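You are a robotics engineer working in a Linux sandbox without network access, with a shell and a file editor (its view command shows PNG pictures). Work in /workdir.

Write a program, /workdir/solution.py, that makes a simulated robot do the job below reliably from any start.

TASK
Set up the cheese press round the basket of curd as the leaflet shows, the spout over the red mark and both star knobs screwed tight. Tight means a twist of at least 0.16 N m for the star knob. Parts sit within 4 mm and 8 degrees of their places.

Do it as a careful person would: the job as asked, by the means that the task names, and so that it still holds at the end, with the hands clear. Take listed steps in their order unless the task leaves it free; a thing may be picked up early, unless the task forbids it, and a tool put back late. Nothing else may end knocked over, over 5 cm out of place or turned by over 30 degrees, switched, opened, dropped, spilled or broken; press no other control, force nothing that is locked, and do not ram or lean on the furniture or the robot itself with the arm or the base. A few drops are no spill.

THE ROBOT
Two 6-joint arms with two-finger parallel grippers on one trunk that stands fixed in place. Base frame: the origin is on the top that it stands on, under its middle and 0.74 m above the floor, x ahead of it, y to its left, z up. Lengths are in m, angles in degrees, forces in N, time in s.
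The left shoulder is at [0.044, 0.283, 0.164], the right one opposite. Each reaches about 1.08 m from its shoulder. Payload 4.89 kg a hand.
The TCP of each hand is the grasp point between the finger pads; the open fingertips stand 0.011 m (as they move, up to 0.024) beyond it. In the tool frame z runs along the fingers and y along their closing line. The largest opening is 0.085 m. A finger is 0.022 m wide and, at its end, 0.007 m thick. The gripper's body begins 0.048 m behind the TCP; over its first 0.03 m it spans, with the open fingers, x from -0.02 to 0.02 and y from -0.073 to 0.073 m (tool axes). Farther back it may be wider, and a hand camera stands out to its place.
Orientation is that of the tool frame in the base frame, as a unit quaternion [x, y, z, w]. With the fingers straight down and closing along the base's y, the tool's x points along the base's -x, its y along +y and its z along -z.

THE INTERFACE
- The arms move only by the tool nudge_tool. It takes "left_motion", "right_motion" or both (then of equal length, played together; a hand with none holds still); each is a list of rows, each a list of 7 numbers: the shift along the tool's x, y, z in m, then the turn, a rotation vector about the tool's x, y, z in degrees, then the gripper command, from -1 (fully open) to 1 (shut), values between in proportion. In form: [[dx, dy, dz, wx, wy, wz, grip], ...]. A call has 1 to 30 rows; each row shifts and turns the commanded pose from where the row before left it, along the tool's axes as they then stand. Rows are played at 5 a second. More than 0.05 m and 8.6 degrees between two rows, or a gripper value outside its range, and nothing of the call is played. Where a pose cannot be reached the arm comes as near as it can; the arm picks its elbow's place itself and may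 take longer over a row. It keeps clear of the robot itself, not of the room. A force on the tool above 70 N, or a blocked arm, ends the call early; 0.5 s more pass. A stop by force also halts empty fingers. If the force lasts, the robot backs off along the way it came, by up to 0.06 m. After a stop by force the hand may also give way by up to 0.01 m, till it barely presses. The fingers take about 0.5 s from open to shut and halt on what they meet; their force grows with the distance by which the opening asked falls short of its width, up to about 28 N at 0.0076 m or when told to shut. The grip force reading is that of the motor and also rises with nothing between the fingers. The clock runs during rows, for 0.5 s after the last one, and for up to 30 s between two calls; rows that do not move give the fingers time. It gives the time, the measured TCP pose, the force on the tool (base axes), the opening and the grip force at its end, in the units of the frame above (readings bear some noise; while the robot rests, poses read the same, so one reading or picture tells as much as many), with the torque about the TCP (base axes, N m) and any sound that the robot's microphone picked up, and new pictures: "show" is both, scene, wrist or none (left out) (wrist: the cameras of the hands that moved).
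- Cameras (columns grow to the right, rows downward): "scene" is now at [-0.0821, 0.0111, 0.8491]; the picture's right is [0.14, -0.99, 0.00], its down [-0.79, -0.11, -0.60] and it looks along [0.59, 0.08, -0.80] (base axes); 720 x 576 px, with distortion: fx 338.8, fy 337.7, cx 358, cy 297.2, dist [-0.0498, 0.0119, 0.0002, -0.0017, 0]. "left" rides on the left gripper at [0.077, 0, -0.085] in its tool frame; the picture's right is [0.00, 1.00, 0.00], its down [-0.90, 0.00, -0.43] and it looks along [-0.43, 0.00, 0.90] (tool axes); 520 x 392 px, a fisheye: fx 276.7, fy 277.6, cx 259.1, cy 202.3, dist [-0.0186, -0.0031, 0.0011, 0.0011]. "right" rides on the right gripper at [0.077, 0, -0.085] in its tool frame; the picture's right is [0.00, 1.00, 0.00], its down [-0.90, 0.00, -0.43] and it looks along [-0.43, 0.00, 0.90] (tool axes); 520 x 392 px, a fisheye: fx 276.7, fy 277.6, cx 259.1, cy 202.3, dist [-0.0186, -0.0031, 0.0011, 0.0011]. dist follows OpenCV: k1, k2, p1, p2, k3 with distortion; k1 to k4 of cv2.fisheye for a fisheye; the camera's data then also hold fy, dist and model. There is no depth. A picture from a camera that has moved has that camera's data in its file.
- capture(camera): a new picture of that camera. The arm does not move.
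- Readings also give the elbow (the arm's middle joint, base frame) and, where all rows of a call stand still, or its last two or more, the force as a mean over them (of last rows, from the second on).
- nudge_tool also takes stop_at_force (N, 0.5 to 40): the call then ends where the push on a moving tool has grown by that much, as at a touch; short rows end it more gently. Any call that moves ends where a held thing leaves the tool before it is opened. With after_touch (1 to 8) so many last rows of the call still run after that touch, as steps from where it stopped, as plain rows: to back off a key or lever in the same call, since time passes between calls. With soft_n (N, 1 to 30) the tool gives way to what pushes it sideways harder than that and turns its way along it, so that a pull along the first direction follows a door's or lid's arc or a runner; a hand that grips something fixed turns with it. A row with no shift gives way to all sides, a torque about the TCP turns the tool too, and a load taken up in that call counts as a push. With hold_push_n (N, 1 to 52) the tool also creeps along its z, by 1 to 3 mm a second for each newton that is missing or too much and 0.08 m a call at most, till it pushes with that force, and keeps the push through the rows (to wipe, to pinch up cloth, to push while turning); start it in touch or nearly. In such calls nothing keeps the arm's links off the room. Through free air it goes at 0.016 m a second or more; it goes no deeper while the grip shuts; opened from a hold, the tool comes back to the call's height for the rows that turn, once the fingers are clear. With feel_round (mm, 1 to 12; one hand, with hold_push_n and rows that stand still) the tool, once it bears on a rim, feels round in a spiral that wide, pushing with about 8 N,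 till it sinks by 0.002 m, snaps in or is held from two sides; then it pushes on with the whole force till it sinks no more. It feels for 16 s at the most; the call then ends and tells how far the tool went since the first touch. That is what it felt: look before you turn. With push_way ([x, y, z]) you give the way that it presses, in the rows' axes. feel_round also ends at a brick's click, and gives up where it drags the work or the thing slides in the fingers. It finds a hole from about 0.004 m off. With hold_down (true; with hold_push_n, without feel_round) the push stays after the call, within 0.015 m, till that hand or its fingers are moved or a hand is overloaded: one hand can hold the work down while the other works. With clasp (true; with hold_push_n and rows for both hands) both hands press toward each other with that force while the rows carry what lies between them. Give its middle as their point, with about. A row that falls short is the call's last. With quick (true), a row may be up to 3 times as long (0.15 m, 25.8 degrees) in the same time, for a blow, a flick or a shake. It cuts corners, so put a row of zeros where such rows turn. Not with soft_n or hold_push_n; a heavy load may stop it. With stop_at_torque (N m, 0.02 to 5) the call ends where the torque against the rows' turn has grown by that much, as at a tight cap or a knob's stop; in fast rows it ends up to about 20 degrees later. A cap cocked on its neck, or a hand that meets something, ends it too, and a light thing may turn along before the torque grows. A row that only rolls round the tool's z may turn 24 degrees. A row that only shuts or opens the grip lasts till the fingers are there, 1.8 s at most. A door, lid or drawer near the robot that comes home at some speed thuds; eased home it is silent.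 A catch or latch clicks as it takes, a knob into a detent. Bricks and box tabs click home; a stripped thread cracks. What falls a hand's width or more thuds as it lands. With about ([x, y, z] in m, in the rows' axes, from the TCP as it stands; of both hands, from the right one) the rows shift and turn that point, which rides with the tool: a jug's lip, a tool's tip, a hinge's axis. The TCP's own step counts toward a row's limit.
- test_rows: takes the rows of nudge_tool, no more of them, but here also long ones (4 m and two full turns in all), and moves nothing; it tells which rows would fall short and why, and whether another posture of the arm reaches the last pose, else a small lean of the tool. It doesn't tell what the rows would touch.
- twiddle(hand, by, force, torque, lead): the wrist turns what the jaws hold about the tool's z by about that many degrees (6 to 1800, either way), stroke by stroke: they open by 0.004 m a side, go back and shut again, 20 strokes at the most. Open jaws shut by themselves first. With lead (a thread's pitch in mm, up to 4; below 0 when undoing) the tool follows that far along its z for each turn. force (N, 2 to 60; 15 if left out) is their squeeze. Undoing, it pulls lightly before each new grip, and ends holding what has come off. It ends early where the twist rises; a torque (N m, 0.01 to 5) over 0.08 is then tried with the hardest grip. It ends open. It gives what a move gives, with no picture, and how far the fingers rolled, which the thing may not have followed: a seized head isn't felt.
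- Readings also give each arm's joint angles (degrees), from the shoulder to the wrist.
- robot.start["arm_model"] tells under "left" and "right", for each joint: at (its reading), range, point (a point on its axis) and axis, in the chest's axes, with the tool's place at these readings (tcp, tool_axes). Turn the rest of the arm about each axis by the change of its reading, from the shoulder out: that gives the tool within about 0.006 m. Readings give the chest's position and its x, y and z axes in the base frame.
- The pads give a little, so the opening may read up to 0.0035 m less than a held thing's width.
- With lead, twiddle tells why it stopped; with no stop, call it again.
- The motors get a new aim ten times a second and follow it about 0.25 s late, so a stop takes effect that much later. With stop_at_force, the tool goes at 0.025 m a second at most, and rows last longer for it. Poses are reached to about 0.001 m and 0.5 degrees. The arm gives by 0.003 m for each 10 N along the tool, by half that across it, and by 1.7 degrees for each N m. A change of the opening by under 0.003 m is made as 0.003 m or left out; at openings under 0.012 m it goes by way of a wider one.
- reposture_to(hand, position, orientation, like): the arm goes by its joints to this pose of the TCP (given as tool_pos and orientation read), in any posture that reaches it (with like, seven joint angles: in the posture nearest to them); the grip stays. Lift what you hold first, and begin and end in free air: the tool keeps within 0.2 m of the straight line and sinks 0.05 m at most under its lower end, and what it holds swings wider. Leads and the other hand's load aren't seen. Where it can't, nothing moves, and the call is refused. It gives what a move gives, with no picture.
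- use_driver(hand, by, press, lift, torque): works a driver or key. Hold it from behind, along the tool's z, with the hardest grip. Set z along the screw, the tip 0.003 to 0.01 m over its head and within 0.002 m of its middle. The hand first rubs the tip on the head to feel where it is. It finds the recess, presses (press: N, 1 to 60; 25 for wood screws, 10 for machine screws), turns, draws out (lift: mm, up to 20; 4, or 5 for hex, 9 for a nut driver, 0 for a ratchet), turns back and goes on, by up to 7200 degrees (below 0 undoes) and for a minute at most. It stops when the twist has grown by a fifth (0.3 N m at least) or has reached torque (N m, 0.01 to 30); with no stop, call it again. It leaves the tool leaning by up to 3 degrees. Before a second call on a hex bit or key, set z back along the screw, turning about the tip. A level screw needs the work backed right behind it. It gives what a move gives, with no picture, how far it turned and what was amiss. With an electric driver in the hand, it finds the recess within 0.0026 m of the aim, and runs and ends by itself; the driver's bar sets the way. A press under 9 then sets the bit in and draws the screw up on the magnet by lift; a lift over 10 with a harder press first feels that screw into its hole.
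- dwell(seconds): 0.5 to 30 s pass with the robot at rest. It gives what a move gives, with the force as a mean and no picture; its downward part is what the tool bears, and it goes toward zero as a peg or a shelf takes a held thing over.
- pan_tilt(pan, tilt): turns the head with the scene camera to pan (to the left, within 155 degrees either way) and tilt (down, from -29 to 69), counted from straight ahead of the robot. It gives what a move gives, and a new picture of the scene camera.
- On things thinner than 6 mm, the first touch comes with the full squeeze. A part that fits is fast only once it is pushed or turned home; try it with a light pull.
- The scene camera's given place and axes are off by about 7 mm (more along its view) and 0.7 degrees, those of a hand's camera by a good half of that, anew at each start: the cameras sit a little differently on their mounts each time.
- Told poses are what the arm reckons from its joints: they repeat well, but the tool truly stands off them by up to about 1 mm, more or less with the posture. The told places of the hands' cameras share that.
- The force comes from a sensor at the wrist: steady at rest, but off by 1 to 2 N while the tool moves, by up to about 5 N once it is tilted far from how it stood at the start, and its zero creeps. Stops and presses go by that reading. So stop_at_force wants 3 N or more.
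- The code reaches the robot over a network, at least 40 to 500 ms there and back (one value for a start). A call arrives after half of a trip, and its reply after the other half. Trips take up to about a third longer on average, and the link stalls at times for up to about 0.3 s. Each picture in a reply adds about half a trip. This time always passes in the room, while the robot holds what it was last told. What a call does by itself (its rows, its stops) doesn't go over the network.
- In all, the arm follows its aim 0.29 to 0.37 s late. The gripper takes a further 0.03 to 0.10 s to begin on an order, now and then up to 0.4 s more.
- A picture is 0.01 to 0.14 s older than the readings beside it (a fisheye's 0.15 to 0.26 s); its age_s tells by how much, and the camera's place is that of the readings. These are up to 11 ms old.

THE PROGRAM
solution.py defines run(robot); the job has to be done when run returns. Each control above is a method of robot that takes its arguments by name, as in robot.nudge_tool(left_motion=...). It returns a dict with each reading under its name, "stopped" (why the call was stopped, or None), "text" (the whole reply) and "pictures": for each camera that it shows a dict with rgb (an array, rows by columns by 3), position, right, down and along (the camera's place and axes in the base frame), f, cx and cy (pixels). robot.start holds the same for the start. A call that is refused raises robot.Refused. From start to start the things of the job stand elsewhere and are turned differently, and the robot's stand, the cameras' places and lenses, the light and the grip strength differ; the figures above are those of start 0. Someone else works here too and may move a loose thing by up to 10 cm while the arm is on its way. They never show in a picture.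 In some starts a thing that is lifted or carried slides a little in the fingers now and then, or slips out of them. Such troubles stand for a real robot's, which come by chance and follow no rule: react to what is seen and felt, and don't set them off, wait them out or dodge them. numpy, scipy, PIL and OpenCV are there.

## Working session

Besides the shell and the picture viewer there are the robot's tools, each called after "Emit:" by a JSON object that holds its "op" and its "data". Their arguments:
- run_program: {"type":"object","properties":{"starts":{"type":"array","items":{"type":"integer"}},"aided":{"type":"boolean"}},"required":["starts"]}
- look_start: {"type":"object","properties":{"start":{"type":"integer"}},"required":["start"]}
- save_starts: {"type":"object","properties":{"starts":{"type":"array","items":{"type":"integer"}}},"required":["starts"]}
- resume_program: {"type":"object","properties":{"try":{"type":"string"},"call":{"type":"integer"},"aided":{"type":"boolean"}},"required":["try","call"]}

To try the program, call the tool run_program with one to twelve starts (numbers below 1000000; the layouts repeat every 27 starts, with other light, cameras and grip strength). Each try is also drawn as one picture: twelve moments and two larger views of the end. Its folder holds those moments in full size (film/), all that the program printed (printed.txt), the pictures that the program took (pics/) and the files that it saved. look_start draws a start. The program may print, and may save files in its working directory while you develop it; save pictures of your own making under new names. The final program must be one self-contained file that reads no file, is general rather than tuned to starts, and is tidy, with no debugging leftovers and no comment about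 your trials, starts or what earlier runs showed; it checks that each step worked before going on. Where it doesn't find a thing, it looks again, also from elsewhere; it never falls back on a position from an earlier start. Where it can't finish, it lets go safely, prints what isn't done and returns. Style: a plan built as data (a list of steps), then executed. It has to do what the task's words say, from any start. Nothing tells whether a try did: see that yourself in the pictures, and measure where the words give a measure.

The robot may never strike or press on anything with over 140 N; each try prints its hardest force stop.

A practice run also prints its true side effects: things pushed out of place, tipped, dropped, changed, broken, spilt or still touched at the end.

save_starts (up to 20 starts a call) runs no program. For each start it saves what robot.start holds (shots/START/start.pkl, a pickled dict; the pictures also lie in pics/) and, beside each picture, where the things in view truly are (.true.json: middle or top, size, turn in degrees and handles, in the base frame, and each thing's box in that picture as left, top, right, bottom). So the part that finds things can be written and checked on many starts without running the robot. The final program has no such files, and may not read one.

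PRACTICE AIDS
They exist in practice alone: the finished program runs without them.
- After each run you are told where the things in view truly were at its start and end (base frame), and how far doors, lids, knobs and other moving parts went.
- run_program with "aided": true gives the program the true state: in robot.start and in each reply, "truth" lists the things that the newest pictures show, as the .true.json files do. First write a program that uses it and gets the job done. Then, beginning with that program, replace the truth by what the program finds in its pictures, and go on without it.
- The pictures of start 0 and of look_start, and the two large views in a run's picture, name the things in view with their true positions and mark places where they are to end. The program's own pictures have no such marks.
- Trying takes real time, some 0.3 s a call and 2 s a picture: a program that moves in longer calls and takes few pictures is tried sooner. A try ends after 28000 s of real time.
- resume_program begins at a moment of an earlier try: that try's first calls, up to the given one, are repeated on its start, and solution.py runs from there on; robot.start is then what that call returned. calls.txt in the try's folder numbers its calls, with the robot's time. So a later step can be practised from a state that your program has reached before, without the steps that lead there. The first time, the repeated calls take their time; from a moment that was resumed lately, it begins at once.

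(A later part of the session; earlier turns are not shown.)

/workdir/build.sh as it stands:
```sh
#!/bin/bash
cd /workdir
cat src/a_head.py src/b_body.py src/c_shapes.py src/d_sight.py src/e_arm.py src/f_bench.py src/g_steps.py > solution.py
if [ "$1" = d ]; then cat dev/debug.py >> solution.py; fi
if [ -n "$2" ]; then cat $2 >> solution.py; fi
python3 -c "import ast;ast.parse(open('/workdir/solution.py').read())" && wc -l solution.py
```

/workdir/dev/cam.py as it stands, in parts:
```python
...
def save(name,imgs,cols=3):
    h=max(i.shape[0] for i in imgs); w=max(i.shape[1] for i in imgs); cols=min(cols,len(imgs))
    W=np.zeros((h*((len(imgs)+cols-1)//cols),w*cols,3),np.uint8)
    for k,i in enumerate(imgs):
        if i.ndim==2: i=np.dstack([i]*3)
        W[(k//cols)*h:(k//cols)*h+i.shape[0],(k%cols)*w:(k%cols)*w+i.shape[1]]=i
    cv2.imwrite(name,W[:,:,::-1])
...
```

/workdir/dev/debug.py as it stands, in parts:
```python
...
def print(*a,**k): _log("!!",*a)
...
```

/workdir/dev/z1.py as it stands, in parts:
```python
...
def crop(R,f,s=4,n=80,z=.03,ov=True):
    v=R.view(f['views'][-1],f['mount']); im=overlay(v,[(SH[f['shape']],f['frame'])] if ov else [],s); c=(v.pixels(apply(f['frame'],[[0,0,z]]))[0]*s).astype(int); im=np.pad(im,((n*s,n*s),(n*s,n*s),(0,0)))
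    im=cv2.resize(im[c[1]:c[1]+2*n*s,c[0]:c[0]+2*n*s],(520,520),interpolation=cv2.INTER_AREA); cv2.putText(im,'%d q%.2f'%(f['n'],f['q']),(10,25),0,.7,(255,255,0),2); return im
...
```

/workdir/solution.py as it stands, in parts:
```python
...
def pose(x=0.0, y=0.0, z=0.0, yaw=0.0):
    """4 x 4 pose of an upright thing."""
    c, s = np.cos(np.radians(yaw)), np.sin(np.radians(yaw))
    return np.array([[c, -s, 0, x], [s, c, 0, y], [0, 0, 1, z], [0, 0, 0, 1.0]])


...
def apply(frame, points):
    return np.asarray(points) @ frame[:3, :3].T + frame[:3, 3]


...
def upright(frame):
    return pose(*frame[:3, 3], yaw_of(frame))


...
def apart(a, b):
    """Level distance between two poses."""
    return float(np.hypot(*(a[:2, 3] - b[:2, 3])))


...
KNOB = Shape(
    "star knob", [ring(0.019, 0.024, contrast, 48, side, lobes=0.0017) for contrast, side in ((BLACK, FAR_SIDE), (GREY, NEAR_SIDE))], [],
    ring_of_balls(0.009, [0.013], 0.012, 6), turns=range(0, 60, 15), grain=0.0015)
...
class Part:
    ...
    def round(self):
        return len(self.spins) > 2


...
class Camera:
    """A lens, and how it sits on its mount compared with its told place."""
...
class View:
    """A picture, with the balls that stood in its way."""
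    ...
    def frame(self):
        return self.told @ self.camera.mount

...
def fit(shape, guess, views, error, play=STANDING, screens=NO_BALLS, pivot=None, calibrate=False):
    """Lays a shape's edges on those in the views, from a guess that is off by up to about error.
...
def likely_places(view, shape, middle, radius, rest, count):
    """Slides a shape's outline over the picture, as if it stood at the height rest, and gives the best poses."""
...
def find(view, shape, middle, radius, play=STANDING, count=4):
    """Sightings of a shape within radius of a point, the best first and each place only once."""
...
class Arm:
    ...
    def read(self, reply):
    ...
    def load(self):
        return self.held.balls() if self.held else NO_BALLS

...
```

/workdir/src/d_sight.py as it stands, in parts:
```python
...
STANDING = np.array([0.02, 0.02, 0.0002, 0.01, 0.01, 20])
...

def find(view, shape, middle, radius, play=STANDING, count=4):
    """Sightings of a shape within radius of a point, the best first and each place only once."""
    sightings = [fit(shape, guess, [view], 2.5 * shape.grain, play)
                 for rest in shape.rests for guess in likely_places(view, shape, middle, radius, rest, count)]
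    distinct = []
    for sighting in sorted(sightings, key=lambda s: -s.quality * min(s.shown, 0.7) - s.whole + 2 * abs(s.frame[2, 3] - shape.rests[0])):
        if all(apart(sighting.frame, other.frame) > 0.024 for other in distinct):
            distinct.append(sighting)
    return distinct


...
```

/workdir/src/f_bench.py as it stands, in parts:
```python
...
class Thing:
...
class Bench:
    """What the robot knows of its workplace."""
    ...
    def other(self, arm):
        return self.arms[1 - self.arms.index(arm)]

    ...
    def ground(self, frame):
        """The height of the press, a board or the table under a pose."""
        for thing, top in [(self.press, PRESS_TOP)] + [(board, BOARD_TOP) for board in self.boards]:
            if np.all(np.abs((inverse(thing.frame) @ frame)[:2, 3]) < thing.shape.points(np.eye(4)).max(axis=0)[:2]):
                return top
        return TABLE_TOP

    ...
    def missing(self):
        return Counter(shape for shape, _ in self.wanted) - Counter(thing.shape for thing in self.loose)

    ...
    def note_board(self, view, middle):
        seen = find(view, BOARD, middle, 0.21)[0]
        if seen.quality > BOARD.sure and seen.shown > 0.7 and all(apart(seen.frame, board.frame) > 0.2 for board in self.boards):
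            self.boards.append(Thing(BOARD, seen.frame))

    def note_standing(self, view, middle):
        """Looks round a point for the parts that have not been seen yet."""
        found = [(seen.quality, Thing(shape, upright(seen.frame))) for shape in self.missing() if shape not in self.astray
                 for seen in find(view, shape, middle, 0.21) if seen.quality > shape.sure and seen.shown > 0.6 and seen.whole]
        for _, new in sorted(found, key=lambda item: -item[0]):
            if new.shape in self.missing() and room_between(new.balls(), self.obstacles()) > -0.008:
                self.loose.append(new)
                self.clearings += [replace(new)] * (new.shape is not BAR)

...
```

View /workdir/m.png

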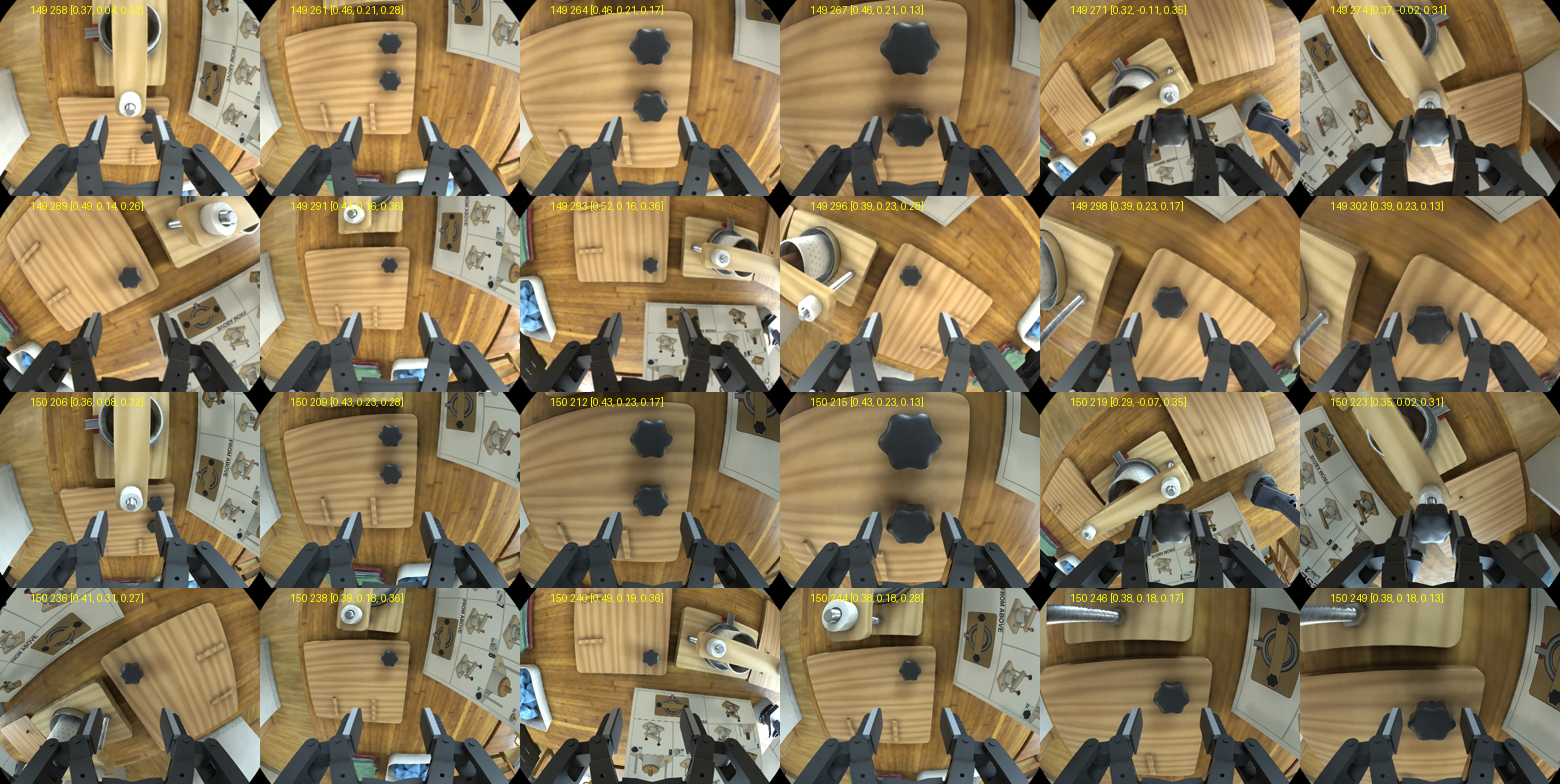

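View /workdir/m2.png

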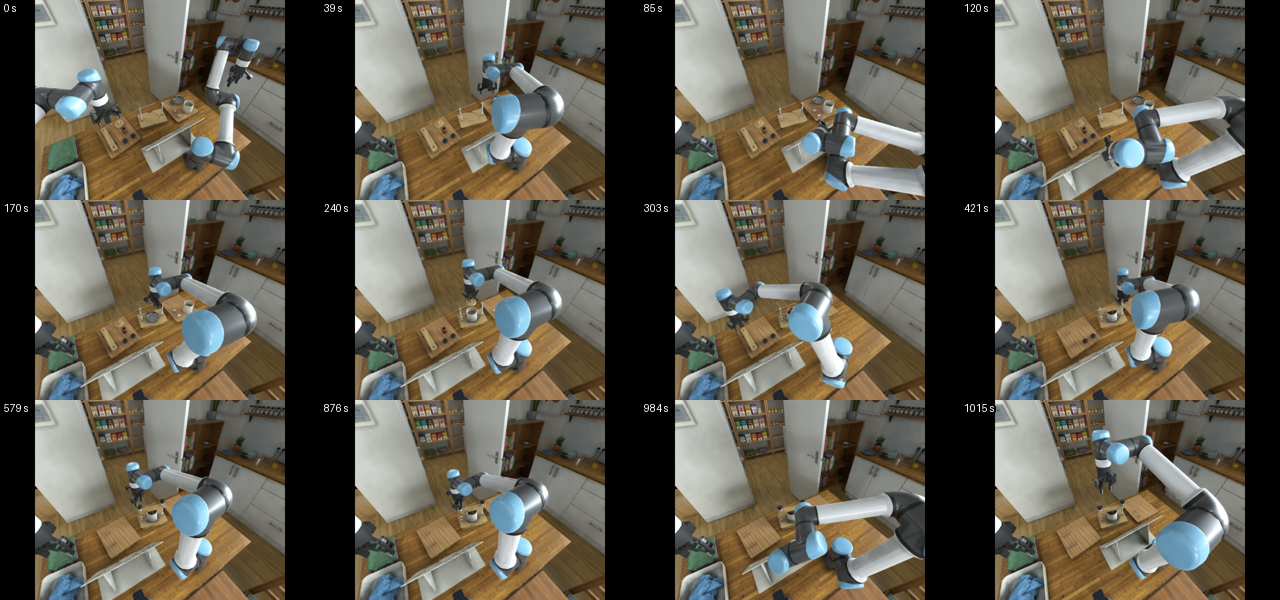

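```bash
cd /workdir/dev; cat > x19.py <<'E'
import sys,glob,json,importlib.util,numpy as np
from PIL import Image
sp=importlib.util.spec_from_file_location('S','/workdir/solution.py'); S=importlib.util.module_from_spec(sp); sys.modules['S']=S; sp.loader.exec_module(S)
TR={149:((.363,.032,47),[(.466,.211),(.515,.261)]),150:((.346,.067,44),[(.437,.238),(.484,.289)])}
for s,(pr,kn) in TR.items():
    fs=sorted(glob.glob(f'/workdir/runs/031_start{s}/pics/*right.png'))
    def pic(f):
        p=json.load(open(f[:-4]+'.json')); p['rgb']=np.array(Image.open(f).convert('RGB')); return p
    ps=[(f,pic(f)) for f in fs if not f.split('/')[-1].startswith('000')][:11]
    cam=S.Camera(ps[0][1]); vs=[S.View(cam,p) for f,p in ps]
    seen=S.fit(S.PRESS,S.pose(pr[0],pr[1],0,pr[2]),vs[:6],0.012,calibrate=True)
    print(s,'press q%.2f'%seen.quality)
    for (f,p),v in list(zip(ps,vs))[6:]:
        for x in (-0.27,0.27):
            mid=S.apply(seen.frame,(x,0,0))
            if x>0 and np.hypot(*(v.frame[:2,3]-mid[:2]))<0.16:
                b=S.find(v,S.BOARD,mid,0.21)[0]
                print(' ',f[-13:],np.round(v.frame[:3,3],2),'board q%.2f s%.2f'%(b.quality,b.shown))
                for rest in S.KNOB.rests:
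                    r=[S.fit(S.KNOB,g,[v],2.5*S.KNOB.grain) for g in S.likely_places(v,S.KNOB,mid,0.21,rest,4)]
                    print('     rest',rest,[(np.round(q.frame[:2,3],3).tolist(),round(q.quality,2),round(q.shown,2)) for q in r if q.quality>.6])
                print('     find',[(np.round(q.frame[:3,3],3).tolist(),round(q.quality,2)) for q in S.find(v,S.KNOB,mid,0.21) if q.quality>.6],'true',kn)
E
python3 x19.py
```

```text
149 press q0.91
  027_right.png [0.49 0.17 0.37] board q1.00 s1.00
     rest 0.016 [([0.466, 0.21], 0.81, 1.0), ([0.514, 0.259], 0.98, 1.0)]
     rest 0.0 [([0.465, 0.212], 0.96, 1.0), ([0.515, 0.263], 0.98, 1.0)]
     find [([0.514, 0.259, 0.016], 0.98), ([0.465, 0.212, 0.0], 0.96)] true [(0.466, 0.211), (0.515, 0.261)]
150 press q0.86
  027_right.png [0.49 0.2  0.36] board q1.00 s1.00
     rest 0.016 [([0.483, 0.288], 1.0, 1.0), ([0.436, 0.238], 0.88, 1.0)]
     rest 0.0 [([0.434, 0.24], 0.92, 1.0), ([0.483, 0.292], 0.9, 1.0)]
     find [([0.483, 0.288, 0.016], 1.0), ([0.436, 0.238, 0.016], 0.88)] true [(0.437, 0.238), (0.484, 0.289)]
```

```bash
cd /workdir; python3 - <<'E'
def sub(p,old,new):
    s=open(p).read(); assert s.count(old)==1,(p,old); open(p,'w').write(s.replace(old,new))
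sub('src/d_sight.py','''def find(view, shape, middle, radius, play=STANDING, count=4):
    """Sightings of a shape within radius of a point, the best first and each place only once."""
''','''def find(view, shape, middle, radius, play=STANDING, count=4, ground=None):
    """Sightings of a shape within radius of a point, the best first and each place only once.

    Where ground tells the height under a pose, sightings that would lie lower than that are left out."""
''')
sub('src/d_sight.py','''        if all(apart(sighting.frame, other.frame) > 0.024 for other in distinct):
''','''        sunk = ground is not None and sighting.frame[2, 3] < ground(sighting.frame) - 0.008
        if not sunk and all(apart(sighting.frame, other.frame) > 0.024 for other in distinct):
''')
sub('src/f_bench.py','''                 for seen in find(view, shape, middle, 0.21) if seen.quality > shape.sure and seen.shown > 0.6 and seen.whole]
''','''                 for seen in find(view, shape, middle, 0.21, ground=self.ground)
                 if seen.quality > shape.sure and seen.shown > 0.6 and seen.whole]
''')
E
./build.sh; cd dev; cat > x20.py <<'E'
import sys,glob,json,importlib.util,numpy as np
from PIL import Image
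sp=importlib.util.spec_from_file_location('S','/workdir/solution.py'); S=importlib.util.module_from_spec(sp); sys.modules['S']=S; sp.loader.exec_module(S)
PR={141:(.379,.035,40),142:(.333,.012,27),144:(.343,-.009,47),146:(.386,.051,40),147:(.374,.039,48),149:(.363,.032,47),150:(.346,.067,44),160:(.533,-.333,79)}
for s,pr in PR.items():
    fs=[f for f in sorted(glob.glob(f'/workdir/runs/031_start{s}/pics/*right.png')) if not f.split('/')[-1].startswith('000')][:9]
    ps=[{**json.load(open(f[:-4]+'.json')),'rgb':np.array(Image.open(f).convert('RGB'))} for f in fs]
    cam=S.Camera(ps[0]); vs=[S.View(cam,p) for p in ps]
    seen=S.fit(S.PRESS,S.pose(pr[0],pr[1],0,pr[2]),vs[:6],0.012,calibrate=True)
    b=S.Bench.__new__(S.Bench); b.press=S.Thing(S.PRESS,S.upright(seen.frame)); b.leaflet=None
    b.wanted=[st.arguments for st in S.PLAN if st.action is S.put]; b.loose=[];b.stack=[];b.boards=[];b.clearings=[];b.astray=set()
    for v in vs[6:]:
        mid=min((S.apply(seen.frame,(x,0,0)) for x in (-.27,.27)),key=lambda m:np.hypot(*(v.frame[:2,3]-m[:2])))
        if b.missing(): b.note_board(v,mid); b.note_standing(v,mid)
    print(s,'boards',len(b.boards),'missing',len(b.missing()),[(t.shape.name.split()[-1],int(round(1000*t.frame[2,3]))) for t in b.loose])
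E
python3 x20.py
```

```text
1813 solution.py
141 boards 2 missing 0 [('basket', 16), ('collar', 16), ('pan', 16), ('collar', 16), ('disc', 16), ('knob', 16), ('bar', 24), ('knob', 16), ('block', 16)]
142 boards 2 missing 0 [('basket', 16), ('collar', 16), ('pan', 16), ('collar', 16), ('disc', 16), ('knob', 16), ('knob', 16), ('bar', 24), ('block', 16)]
144 boards 2 missing 0 [('basket', 16), ('pan', 16), ('collar', 16), ('collar', 16), ('bar', 24), ('knob', 16), ('block', 16), ('disc', 16), ('knob', 16)]
146 boards 2 missing 0 [('basket', 16), ('pan', 16), ('collar', 16), ('collar', 16), ('disc', 16), ('knob', 16), ('bar', 24), ('knob', 16), ('block', 16)]
147 boards 2 missing 0 [('basket', 16), ('collar', 16), ('pan', 16), ('collar', 16), ('bar', 24), ('knob', 16), ('knob', 16), ('disc', 16), ('block', 16)]
149 boards 2 missing 0 [('basket', 16), ('collar', 16), ('pan', 16), ('collar', 16), ('bar', 24), ('knob', 16), ('block', 16), ('disc', 16), ('knob', 16)]
150 boards 2 missing 0 [('basket', 16), ('collar', 16), ('pan', 16), ('collar', 16), ('bar', 24), ('knob', 16), ('block', 16), ('disc', 16), ('knob', 16)]
160 boards 1 missing 0 [('collar', 16), ('collar', 16), ('basket', 16), ('pan', 16), ('disc', 16), ('knob', 16), ('bar', 24), ('block', 16), ('knob', 16)]
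```

```bash
cd /workdir; rm -rf keep/src_032; cp -r src keep/src_032; cp solution.py keep/solution_032.py; grep -c -E "DEBUG|pickle|open\(" solution.py
```

```text
0
```

Emit:
{"op": "run_program", "data": {"starts": [152,153,154,155,156,157,158,159,161,162,163,164]}}

```text
start 152: the program ran to its end; ended at 305 s after 103 calls; force stops 0; side effects: none; picture: runs/032_start152/film.png
truly, at the start (base frame, m): cheese press base middle [0.379, 0.013, 0.096], turned 50.0 degrees; whey pan middle [0.207, -0.282, 0.027], turned 128.0 degrees; curd basket middle [0.103, -0.172, 0.061], turned 38.0 degrees; pressing disc middle [0.658, 0.111, 0.039], turned 50.0 degrees; pressing block middle [0.582, 0.175, 0.041], turned 50.0 degrees; cross bar middle [0.678, 0.265, 0.034], turned 140.0 degrees; thrust collar middle [0.229, -0.139, 0.025], turned 38.0 degrees; thrust collar middle [0.186, -0.083, 0.025], turned 38.0 degrees; star knob middle [0.498, 0.208, 0.028], turned 50.0 degrees; star knob middle [0.543, 0.261, 0.028], turned 50.0 degrees; cheese press leaflet middle [0.191, 0.226, 0.133], turned 47.0 degrees; cheese press right board middle [0.629, 0.208, 0.012], turned 50.0 degrees
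truly, at the end (base frame, m): cheese press base middle [0.379, 0.013, 0.096], turned 50.0 degrees; whey pan middle [0.391, 0.002, 0.038], turned 49.0 degrees; curd basket middle [0.108, -0.024, 0.053], turned 14.0 degrees; pressing disc middle [0.658, 0.111, 0.039], turned 50.0 degrees; pressing block middle [0.582, 0.175, 0.041], turned 50.0 degrees; cross bar middle [0.678, 0.265, 0.034], turned 140.0 degrees; thrust collar middle [0.229, -0.139, 0.025], turned 38.0 degrees; thrust collar middle [0.186, -0.083, 0.025], turned 38.0 degrees; star knob middle [0.498, 0.208, 0.028], turned 50.0 degrees; star knob middle [0.543, 0.261, 0.028], turned 50.0 degrees
curd basket onto the pan: the right arm did not arrive (stopped in row 8 (right hand): the held thing left the tool; the commanded pose is now the measured one)
curd basket onto the pan: the curd basket cannot be reached
curd basket onto the pan: the curd basket cannot be reached
curd basket onto the pan: the curd basket cannot be reached
curd basket onto the pan: the curd basket cannot be reached
curd basket onto the pan: the curd basket cannot be reached
curd basket onto the pan: the curd basket cannot be reached
curd basket onto the pan: the curd basket cannot be reached
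curd basket onto the pan: the curd basket cannot be reached
curd basket onto the pan: the curd basket cannot be reached
curd basket onto the pan: the curd basket cannot be reached
curd basket onto the pan: the curd basket cannot be reached
Not done: curd basket onto the pan; pressing disc into the basket; pressing block over the disc's peg; cross bar over both rods; first thrust collar onto its rod; second thrust collar onto its rod; first star knob onto its rod; second star knob onto its rod; first star knob screwed down; second star knob screwed down; first star knob tight; second star knob tight

start 153: the program ran to its end; ended at 1056 s after 365 calls; force stops 0; side effects: none; picture: runs/032_start153/film.png
truly, at the start (base frame, m): cheese press base middle [0.399, -0.014, 0.096], turned 45.0 degrees; whey pan middle [0.233, -0.274, 0.027], turned 135.0 degrees; curd basket middle [0.117, -0.177, 0.061], turned 45.0 degrees; pressing disc middle [0.619, 0.091, 0.039], turned 45.0 degrees; pressing block middle [0.548, 0.161, 0.041], turned 45.0 degrees; cross bar middle [0.651, 0.243, 0.034], turned 135.0 degrees; thrust collar middle [0.238, -0.129, 0.025], turned 45.0 degrees; thrust collar middle [0.189, -0.079, 0.025], turned 45.0 degrees; star knob middle [0.467, 0.2, 0.028], turned 45.0 degrees; star knob middle [0.516, 0.25, 0.028], turned 45.0 degrees; cheese press right board middle [0.598, 0.19, 0.012], turned 45.0 degrees; cheese press leaflet middle [0.199, 0.229, 0.133], turned 42.0 degrees
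truly, at the end (base frame, m): cheese press base middle [0.397, -0.015, 0.096], turned 44.0 degrees; whey pan middle [0.407, -0.025, 0.038], turned 43.0 degrees; curd basket middle [0.396, -0.014, 0.076], turned 29.0 degrees; pressing disc middle [0.397, -0.015, 0.104], turned 25.0 degrees; pressing block middle [0.397, -0.015, 0.118], turned 58.0 degrees; cross bar middle [0.397, -0.016, 0.153], turned -136.0 degrees; thrust collar middle [0.329, -0.082, 0.172], turned 62.0 degrees; thrust collar middle [0.465, 0.051, 0.172], turned 23.0 degrees; star knob middle [0.329, -0.081, 0.194], turned 178.0 degrees; star knob middle [0.465, 0.051, 0.194], turned -172.0 degrees
The press is set up.

start 154: the program ran to its end; ended at 955 s after 328 calls; force stops 0; side effects: none; picture: runs/032_start154/film.png
truly, at the start (base frame, m): cheese press base middle [0.482, 0.092, 0.096], turned 103.0 degrees; whey pan middle [0.62, -0.242, 0.027], turned -176.0 degrees; curd basket middle [0.472, -0.268, 0.061], turned 94.0 degrees; pressing disc middle [0.627, 0.353, 0.039], turned 95.0 degrees; pressing block middle [0.528, 0.345, 0.041], turned 95.0 degrees; cross bar middle [0.532, 0.475, 0.034], turned -175.0 degrees; thrust collar middle [0.513, -0.144, 0.025], turned 94.0 degrees; thrust collar middle [0.443, -0.149, 0.025], turned 94.0 degrees; star knob middle [0.446, 0.308, 0.028], turned 95.0 degrees; star knob middle [0.44, 0.377, 0.028], turned 95.0 degrees; cheese press left board middle [0.548, -0.217, 0.014], turned 94.0 degrees; cheese press right board middle [0.538, 0.401, 0.012], turned 95.0 degrees; cheese press leaflet middle [0.227, 0.067, 0.133], turned 91.0 degrees
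truly, at the end (base frame, m): cheese press base middle [0.48, 0.092, 0.096], turned 104.0 degrees; whey pan middle [0.494, 0.097, 0.038], turned 105.0 degrees; curd basket middle [0.479, 0.094, 0.076], turned 171.0 degrees; pressing disc middle [0.478, 0.095, 0.104], turned 78.0 degrees; pressing block middle [0.479, 0.094, 0.118], turned 77.0 degrees; cross bar middle [0.48, 0.093, 0.153], turned 104.0 degrees; thrust collar middle [0.502, 0.001, 0.172], turned 99.0 degrees; thrust collar middle [0.457, 0.184, 0.172], turned 101.0 degrees; star knob middle [0.457, 0.185, 0.194], turned -96.0 degrees; star knob middle [0.503, 0.0, 0.194], turned 124.0 degrees; cheese press leaflet middle [0.225, 0.067, 0.133], turned 91.0 degrees
The press is set up.

start 155: the program ran to its end; ended at 911 s after 296 calls; force stops 0; side effects: none; picture: runs/032_start155/film.png
truly, at the start (base frame, m): cheese press base middle [0.355, 0.025, 0.096], turned 32.0 degrees; whey pan middle [0.18, -0.268, 0.027], turned 134.0 degrees; curd basket middle [0.064, -0.171, 0.061], turned 44.0 degrees; pressing disc middle [0.588, 0.131, 0.039], turned 41.0 degrees; pressing block middle [0.523, 0.207, 0.041], turned 41.0 degrees; cross bar middle [0.631, 0.281, 0.034], turned 131.0 degrees; thrust collar middle [0.185, -0.123, 0.025], turned 44.0 degrees; thrust collar middle [0.136, -0.073, 0.025], turned 44.0 degrees; star knob middle [0.444, 0.251, 0.028], turned 41.0 degrees; star knob middle [0.497, 0.297, 0.028], turned 41.0 degrees; cheese press leaflet middle [0.165, 0.257, 0.133], turned 55.0 degrees; cheese press right board middle [0.574, 0.231, 0.012], turned 41.0 degrees
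truly, at the end (base frame, m): cheese press base middle [0.355, 0.025, 0.096], turned 32.0 degrees; whey pan middle [0.363, 0.012, 0.038], turned 32.0 degrees; curd basket middle [0.355, 0.026, 0.076], turned 21.0 degrees; pressing disc middle [0.356, 0.026, 0.104], turned 70.0 degrees; pressing block middle [0.356, 0.027, 0.118], turned 25.0 degrees; cross bar middle [0.354, 0.026, 0.153], turned 32.0 degrees; thrust collar middle [0.274, -0.025, 0.172], turned 46.0 degrees; thrust collar middle [0.435, 0.075, 0.172], turned -14.0 degrees; star knob middle [0.435, 0.075, 0.194], turned -153.0 degrees; star knob middle [0.274, -0.025, 0.194], turned -153.0 degrees; cheese press leaflet middle [0.165, 0.257, 0.133], turned 55.0 degrees
pressing block over the disc's peg: the pressing block is not where it was
The press is set up.

start 156: the program ran to its end; ended at 1063 s after 440 calls; force stops 0; side effects: none; picture: runs/032_start156/film.png
truly, at the start (base frame, m): cheese press base middle [0.353, 0.045, 0.096], turned 48.0 degrees; whey pan middle [0.193, -0.236, 0.027], turned 137.0 degrees; curd basket middle [0.073, -0.144, 0.061], turned 47.0 degrees; pressing disc middle [0.585, 0.151, 0.039], turned 38.0 degrees; pressing block middle [0.523, 0.229, 0.041], turned 38.0 degrees; cross bar middle [0.635, 0.298, 0.034], turned 128.0 degrees; thrust collar middle [0.192, -0.091, 0.025], turned 47.0 degrees; thrust collar middle [0.141, -0.043, 0.025], turned 47.0 degrees; star knob middle [0.447, 0.278, 0.028], turned 38.0 degrees; star knob middle [0.502, 0.321, 0.028], turned 38.0 degrees; cheese press leaflet middle [0.166, 0.257, 0.133], turned 49.0 degrees; cheese press right board middle [0.576, 0.252, 0.012], turned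 38.0 degrees
truly, at the end (base frame, m): cheese press base middle [0.35, 0.043, 0.096], turned 47.0 degrees; whey pan middle [0.362, 0.032, 0.038], turned 47.0 degrees; curd basket middle [0.352, 0.043, 0.076], turned 33.0 degrees; pressing disc middle [0.352, 0.043, 0.104], turned 21.0 degrees; pressing block middle [0.352, 0.044, 0.118], turned 51.0 degrees; cross bar middle [0.35, 0.043, 0.153], turned 47.0 degrees; thrust collar middle [0.285, -0.026, 0.172], turned 35.0 degrees; thrust collar middle [0.416, 0.113, 0.172], turned -27.0 degrees; star knob middle [0.285, -0.026, 0.194], turned -153.0 degrees; star knob middle [0.416, 0.112, 0.194], turned -156.0 degrees
pressing disc into the basket: the pressing disc is not where it was
second star knob tight: the star knob is not tight
The press is set up.

start 157: the program ran to its end; ended at 1079 s after 345 calls; force stops 0; side effects: none; picture: runs/032_start157/film.png
truly, at the start (base frame, m): cheese press base middle [0.321, 0.06, 0.096], turned 31.0 degrees; whey pan middle [0.156, -0.264, 0.027], turned 130.0 degrees; curd basket middle [0.048, -0.159, 0.061], turned 40.0 degrees; pressing disc middle [0.597, 0.142, 0.039], turned 42.0 degrees; pressing block middle [0.53, 0.216, 0.041], turned 42.0 degrees; cross bar middle [0.636, 0.292, 0.034], turned 132.0 degrees; thrust collar middle [0.172, -0.12, 0.025], turned 40.0 degrees; thrust collar middle [0.127, -0.066, 0.025], turned 40.0 degrees; star knob middle [0.45, 0.258, 0.028], turned 42.0 degrees; star knob middle [0.502, 0.305, 0.028], turned 42.0 degrees; cheese press leaflet middle [0.151, 0.241, 0.133], turned 53.0 degrees; cheese press right board middle [0.58, 0.241, 0.012], turned 42.0 degrees
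truly, at the end (base frame, m): cheese press base middle [0.321, 0.058, 0.096], turned 31.0 degrees; whey pan middle [0.328, 0.045, 0.038], turned 32.0 degrees; curd basket middle [0.32, 0.058, 0.076], turned 15.0 degrees; pressing disc middle [0.319, 0.058, 0.104], turned 71.0 degrees; pressing block middle [0.32, 0.058, 0.118], turned 71.0 degrees; cross bar middle [0.321, 0.059, 0.153], turned 31.0 degrees; thrust collar middle [0.24, 0.01, 0.172], turned 76.0 degrees; thrust collar middle [0.403, 0.108, 0.172], turned -110.0 degrees; star knob middle [0.402, 0.108, 0.194], turned -154.0 degrees; star knob middle [0.24, 0.009, 0.194], turned 49.0 degrees
pressing disc into the basket: the right arm did not arrive (stopped in row 6 (right hand): the held thing left the tool; the commanded pose is now the measured one)
The press is set up.

start 158: the program ran to its end; ended at 1018 s after 347 calls; force stops 0; side effects: none; picture: runs/032_start158/film.png
truly, at the start (base frame, m): cheese press base middle [0.424, -0.002, 0.096], turned 47.0 degrees; whey pan middle [0.228, -0.235, 0.027], turned 135.0 degrees; curd basket middle [0.112, -0.139, 0.061], turned 45.0 degrees; pressing disc middle [0.641, 0.114, 0.039], turned 47.0 degrees; pressing block middle [0.567, 0.182, 0.041], turned 47.0 degrees; cross bar middle [0.666, 0.268, 0.034], turned 137.0 degrees; thrust collar middle [0.232, -0.09, 0.025], turned 45.0 degrees; thrust collar middle [0.183, -0.04, 0.025], turned 45.0 degrees; star knob middle [0.484, 0.217, 0.028], turned 47.0 degrees; star knob middle [0.531, 0.269, 0.028], turned 47.0 degrees; cheese press right board middle [0.615, 0.212, 0.012], turned 47.0 degrees; cheese press leaflet middle [0.185, 0.226, 0.133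], turned 45.0 degrees; cheese press left board middle [0.2, -0.164, 0.014], turned 45.0 degrees
truly, at the end (base frame, m): cheese press base middle [0.421, -0.001, 0.096], turned 47.0 degrees; whey pan middle [0.432, -0.011, 0.038], turned 47.0 degrees; curd basket middle [0.421, 0.0, 0.076], turned 38.0 degrees; pressing disc middle [0.421, -0.001, 0.104], turned 31.0 degrees; pressing block middle [0.42, 0.0, 0.118], turned 62.0 degrees; cross bar middle [0.421, -0.001, 0.153], turned -133.0 degrees; thrust collar middle [0.486, 0.068, 0.172], turned 78.0 degrees; thrust collar middle [0.356, -0.071, 0.172], turned 22.0 degrees; star knob middle [0.486, 0.068, 0.194], turned -167.0 degrees; star knob middle [0.356, -0.071, 0.194], turned -169.0 degrees
The press is set up.

start 159: the program ran to its end; ended at 825 s after 291 calls; force stops 0; side effects: none; picture: runs/032_start159/film.png
truly, at the start (base frame, m): cheese press base middle [0.366, 0.048, 0.096], turned 36.0 degrees; whey pan middle [0.173, -0.266, 0.027], turned 129.0 degrees; curd basket middle [0.067, -0.158, 0.061], turned 39.0 degrees; pressing disc middle [0.597, 0.149, 0.039], turned 48.0 degrees; pressing block middle [0.523, 0.217, 0.041], turned 48.0 degrees; cross bar middle [0.622, 0.303, 0.034], turned 138.0 degrees; thrust collar middle [0.192, -0.122, 0.025], turned 39.0 degrees; thrust collar middle [0.148, -0.068, 0.025], turned 39.0 degrees; star knob middle [0.44, 0.252, 0.028], turned 48.0 degrees; star knob middle [0.487, 0.304, 0.028], turned 48.0 degrees; cheese press leaflet middle [0.172, 0.261, 0.133], turned 52.0 degrees; cheese press right board middle [0.571, 0.247, 0.012], turned 48.0 degrees
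truly, at the end (base frame, m): cheese press base middle [0.365, 0.048, 0.096], turned 36.0 degrees; whey pan middle [0.373, 0.036, 0.038], turned 36.0 degrees; curd basket middle [0.363, 0.049, 0.076], turned 21.0 degrees; pressing disc middle [0.363, 0.05, 0.104], turned 79.0 degrees; pressing block middle [0.364, 0.049, 0.118], turned 52.0 degrees; cross bar middle [0.365, 0.048, 0.153], turned -144.0 degrees; thrust collar middle [0.287, -0.007, 0.172], turned 51.0 degrees; thrust collar middle [0.442, 0.104, 0.172], turned 54.0 degrees; star knob middle [0.442, 0.104, 0.194], turned -103.0 degrees; star knob middle [0.288, -0.008, 0.194], turned -166.0 degrees
second star knob onto its rod: the star knob is not where it was
The press is set up.

start 161: the program ran to its end; ended at 955 s after 326 calls; force stops 0; side effects: none; picture: runs/032_start161/film.png
truly, at the start (base frame, m): cheese press base middle [0.514, 0.093, 0.096], turned 97.0 degrees; whey pan middle [0.625, -0.245, 0.027], turned 180.0 degrees; curd basket middle [0.475, -0.26, 0.061], turned 90.0 degrees; pressing disc middle [0.629, 0.341, 0.039], turned 95.0 degrees; pressing block middle [0.53, 0.331, 0.041], turned 95.0 degrees; cross bar middle [0.532, 0.462, 0.034], turned -175.0 degrees; thrust collar middle [0.525, -0.14, 0.025], turned 90.0 degrees; thrust collar middle [0.455, -0.14, 0.025], turned 90.0 degrees; star knob middle [0.448, 0.294, 0.028], turned 95.0 degrees; star knob middle [0.441, 0.363, 0.028], turned 95.0 degrees; cheese press left board middle [0.555, -0.215, 0.014], turned 90.0 degrees; cheese press leaflet middle [0.197, 0.064, 0.133], turned 100.0 degrees; cheese press right board middle [0.539, 0.388, 0.012], turned 95.0 degrees
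truly, at the end (base frame, m): cheese press base middle [0.512, 0.093, 0.096], turned 97.0 degrees; whey pan middle [0.527, 0.096, 0.038], turned 97.0 degrees; curd basket middle [0.511, 0.095, 0.076], turned 158.0 degrees; pressing disc middle [0.512, 0.094, 0.104], turned 69.0 degrees; pressing block middle [0.512, 0.094, 0.118], turned 69.0 degrees; cross bar middle [0.512, 0.094, 0.153], turned 97.0 degrees; thrust collar middle [0.5, 0.187, 0.172], turned 89.0 degrees; thrust collar middle [0.525, -0.001, 0.172], turned 94.0 degrees; star knob middle [0.5, 0.187, 0.194], turned -149.0 degrees; star knob middle [0.524, -0.001, 0.194], turned 138.0 degrees; cheese press leaflet middle [0.197, 0.063, 0.133], turned 99.0 degrees
second star knob onto its rod: the star knob is not where it was
The press is set up.

start 162: the program ran to its end; ended at 1072 s after 366 calls; force stops 0; side effects: none; picture: runs/032_start162/film.png
truly, at the start (base frame, m): cheese press base middle [0.482, 0.093, 0.096], turned 92.0 degrees; whey pan middle [0.621, -0.223, 0.027], turned 179.0 degrees; curd basket middle [0.47, -0.235, 0.061], turned 89.0 degrees; pressing disc middle [0.631, 0.346, 0.039], turned 100.0 degrees; pressing block middle [0.533, 0.328, 0.041], turned 100.0 degrees; cross bar middle [0.525, 0.459, 0.034], turned -170.0 degrees; thrust collar middle [0.523, -0.116, 0.025], turned 89.0 degrees; thrust collar middle [0.453, -0.114, 0.025], turned 89.0 degrees; star knob middle [0.454, 0.284, 0.028], turned 100.0 degrees; star knob middle [0.442, 0.353, 0.028], turned 100.0 degrees; cheese press left board middle [0.551, -0.192, 0.014], turned 89.0 degrees; cheese press right board middle [0.538, 0.385, 0.012], turned 100.0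 degrees; cheese press leaflet middle [0.202, 0.122, 0.133], turned 101.0 degrees
truly, at the end (base frame, m): cheese press base middle [0.48, 0.093, 0.096], turned 93.0 degrees; whey pan middle [0.496, 0.095, 0.038], turned 93.0 degrees; curd basket middle [0.481, 0.094, 0.076], turned 155.0 degrees; pressing disc middle [0.482, 0.094, 0.104], turned 68.0 degrees; pressing block middle [0.482, 0.094, 0.118], turned 71.0 degrees; cross bar middle [0.48, 0.094, 0.153], turned 93.0 degrees; thrust collar middle [0.485, -0.001, 0.172], turned 90.0 degrees; thrust collar middle [0.475, 0.189, 0.172], turned 89.0 degrees; star knob middle [0.475, 0.188, 0.194], turned -93.0 degrees; star knob middle [0.485, -0.002, 0.194], turned 132.0 degrees; cheese press leaflet middle [0.201, 0.123, 0.133], turned 100.0 degrees
second star knob onto its rod: the star knob is not where it was
The press is set up.

start 163: the program ran to its end; ended at 919 s after 383 calls; force stops 0; side effects: none; picture: runs/032_start163/film.png
truly, at the start (base frame, m): cheese press base middle [0.415, -0.006, 0.096], turned 36.0 degrees; whey pan middle [0.206, -0.283, 0.027], turned 124.0 degrees; curd basket middle [0.108, -0.168, 0.061], turned 34.0 degrees; pressing disc middle [0.642, 0.119, 0.039], turned 41.0 degrees; pressing block middle [0.576, 0.194, 0.041], turned 41.0 degrees; cross bar middle [0.684, 0.268, 0.034], turned 131.0 degrees; thrust collar middle [0.236, -0.142, 0.025], turned 34.0 degrees; thrust collar middle [0.196, -0.084, 0.025], turned 34.0 degrees; star knob middle [0.497, 0.238, 0.028], turned 41.0 degrees; star knob middle [0.55, 0.284, 0.028], turned 41.0 degrees; cheese press right board middle [0.627, 0.219, 0.012], turned 41.0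 degrees; cheese press leaflet middle [0.213, 0.244, 0.133], turned 46.0 degrees
truly, at the end (base frame, m): cheese press base middle [0.415, -0.007, 0.096], turned 36.0 degrees; whey pan middle [0.424, -0.02, 0.038], turned 36.0 degrees; curd basket middle [0.415, -0.008, 0.076], turned 9.0 degrees; pressing disc middle [0.416, -0.008, 0.104], turned 14.0 degrees; pressing block middle [0.416, -0.007, 0.118], turned 50.0 degrees; cross bar middle [0.414, -0.008, 0.153], turned -144.0 degrees; thrust collar middle [0.338, -0.064, 0.172], turned 37.0 degrees; thrust collar middle [0.492, 0.048, 0.172], turned 9.0 degrees; star knob middle [0.491, 0.048, 0.194], turned -166.0 degrees; star knob middle [0.338, -0.063, 0.194], turned -165.0 degrees; cheese press leaflet middle [0.213, 0.244, 0.133], turned 46.0 degrees
second star knob tight: the star knob is not tight
The press is set up.

start 164: the program ran to its end; ended at 890 s after 291 calls; force stops 0; side effects: none; picture: runs/032_start164/film.png
truly, at the start (base frame, m): cheese press base middle [0.379, 0.037, 0.096], turned 50.0 degrees; whey pan middle [0.202, -0.234, 0.027], turned 143.0 degrees; curd basket middle [0.073, -0.156, 0.061], turned 53.0 degrees; pressing disc middle [0.582, 0.154, 0.039], turned 42.0 degrees; pressing block middle [0.515, 0.228, 0.041], turned 42.0 degrees; cross bar middle [0.622, 0.304, 0.034], turned 132.0 degrees; thrust collar middle [0.185, -0.09, 0.025], turned 53.0 degrees; thrust collar middle [0.129, -0.048, 0.025], turned 53.0 degrees; star knob middle [0.436, 0.271, 0.028], turned 42.0 degrees; star knob middle [0.488, 0.318, 0.028], turned 42.0 degrees; cheese press leaflet middle [0.155, 0.244, 0.133], turned 49.0 degrees; cheese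 press right board middle [0.566, 0.254, 0.012], turned 42.0 degrees
truly, at the end (base frame, m): cheese press base middle [0.38, 0.034, 0.096], turned 49.0 degrees; whey pan middle [0.392, 0.023, 0.038], turned 48.0 degrees; curd basket middle [0.381, 0.033, 0.076], turned 41.0 degrees; pressing disc middle [0.382, 0.034, 0.104], turned 30.0 degrees; pressing block middle [0.382, 0.035, 0.118], turned 58.0 degrees; cross bar middle [0.379, 0.034, 0.153], turned 49.0 degrees; thrust collar middle [0.317, -0.038, 0.172], turned 45.0 degrees; thrust collar middle [0.442, 0.105, 0.172], turned -21.0 degrees; star knob middle [0.442, 0.105, 0.194], turned -164.0 degrees; star knob middle [0.317, -0.038, 0.194], turned -167.0 degrees
The press is set up.
```

```bash
cd /workdir; python3 - <<'E'
from PIL import Image, ImageDraw
import glob,json,os
fs=sorted(glob.glob('runs/032_start152/pics/*right.png')); print([os.path.basename(f)[:3] for f in fs])
M=Image.new('RGB',(1540,792))
M.paste(Image.open('runs/032_start152/film.png').crop((70,600,570,1000)),(0,0))
M.paste(Image.open(fs[-1]),(500,0)); M.paste(Image.open(fs[-2]),(1020,0))
for i,f in enumerate(fs[-22:-19]): M.paste(Image.open(f),(i*510,400))
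M.save('m.png')
M=Image.new('RGB',(7*220,3*166))
for r,s in enumerate((159,161,162)):
    fs=sorted(glob.glob(f'runs/032_start{s}/pics/*t.png'))
    for i,f in enumerate(fs[-17:-15]+fs[-14:-13]+fs[-13:-9]):
        p=json.load(open(f[:-4]+'.json'))
        im=Image.open(f).convert('RGB').resize((220,166))
        ImageDraw.Draw(im).text((20,4),f"{s} {os.path.basename(f)[:3]} {[round(v,2) for v in p['position']]}",fill=(255,255,0))
        M.paste(im,(i*220,r*166))
M.save('m2.png')
E
sed -n 50,70p runs/032_start152/calls.txt | tr '\n' ';'
```

```text
['000', '005', '008', '010', '013', '016', '018', '021', '024', '027', '032', '034', '038', '045', '051', '057', '062', '064', '068', '075', '078', '081', '083', '086', '088', '091', '093', '096', '098', '101', '103', '106', '108', '111', '113', '116', '118', '121', '123', '125', '128', '130', '133']
50 131.3 s nudge_tool;51 133.0 s nudge_tool;52 135.3 s nudge_tool;53 137.7 s nudge_tool;54 139.3 s nudge_tool;55 140.8 s nudge_tool;56 142.0 s nudge_tool;57 145.9 s nudge_tool;58 147.0 s nudge_tool;59 154.3 s nudge_tool;60 155.5 s nudge_tool;61 159.5 s nudge_tool;62 160.8 s nudge_tool;63 168.2 s nudge_tool;64 169.5 s nudge_tool;65 173.4 s nudge_tool;66 174.7 s nudge_tool;67 182.0 s nudge_tool;68 183.2 s nudge_tool;69 187.2 s nudge_tool;70 188.5 s nudge_tool;
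```

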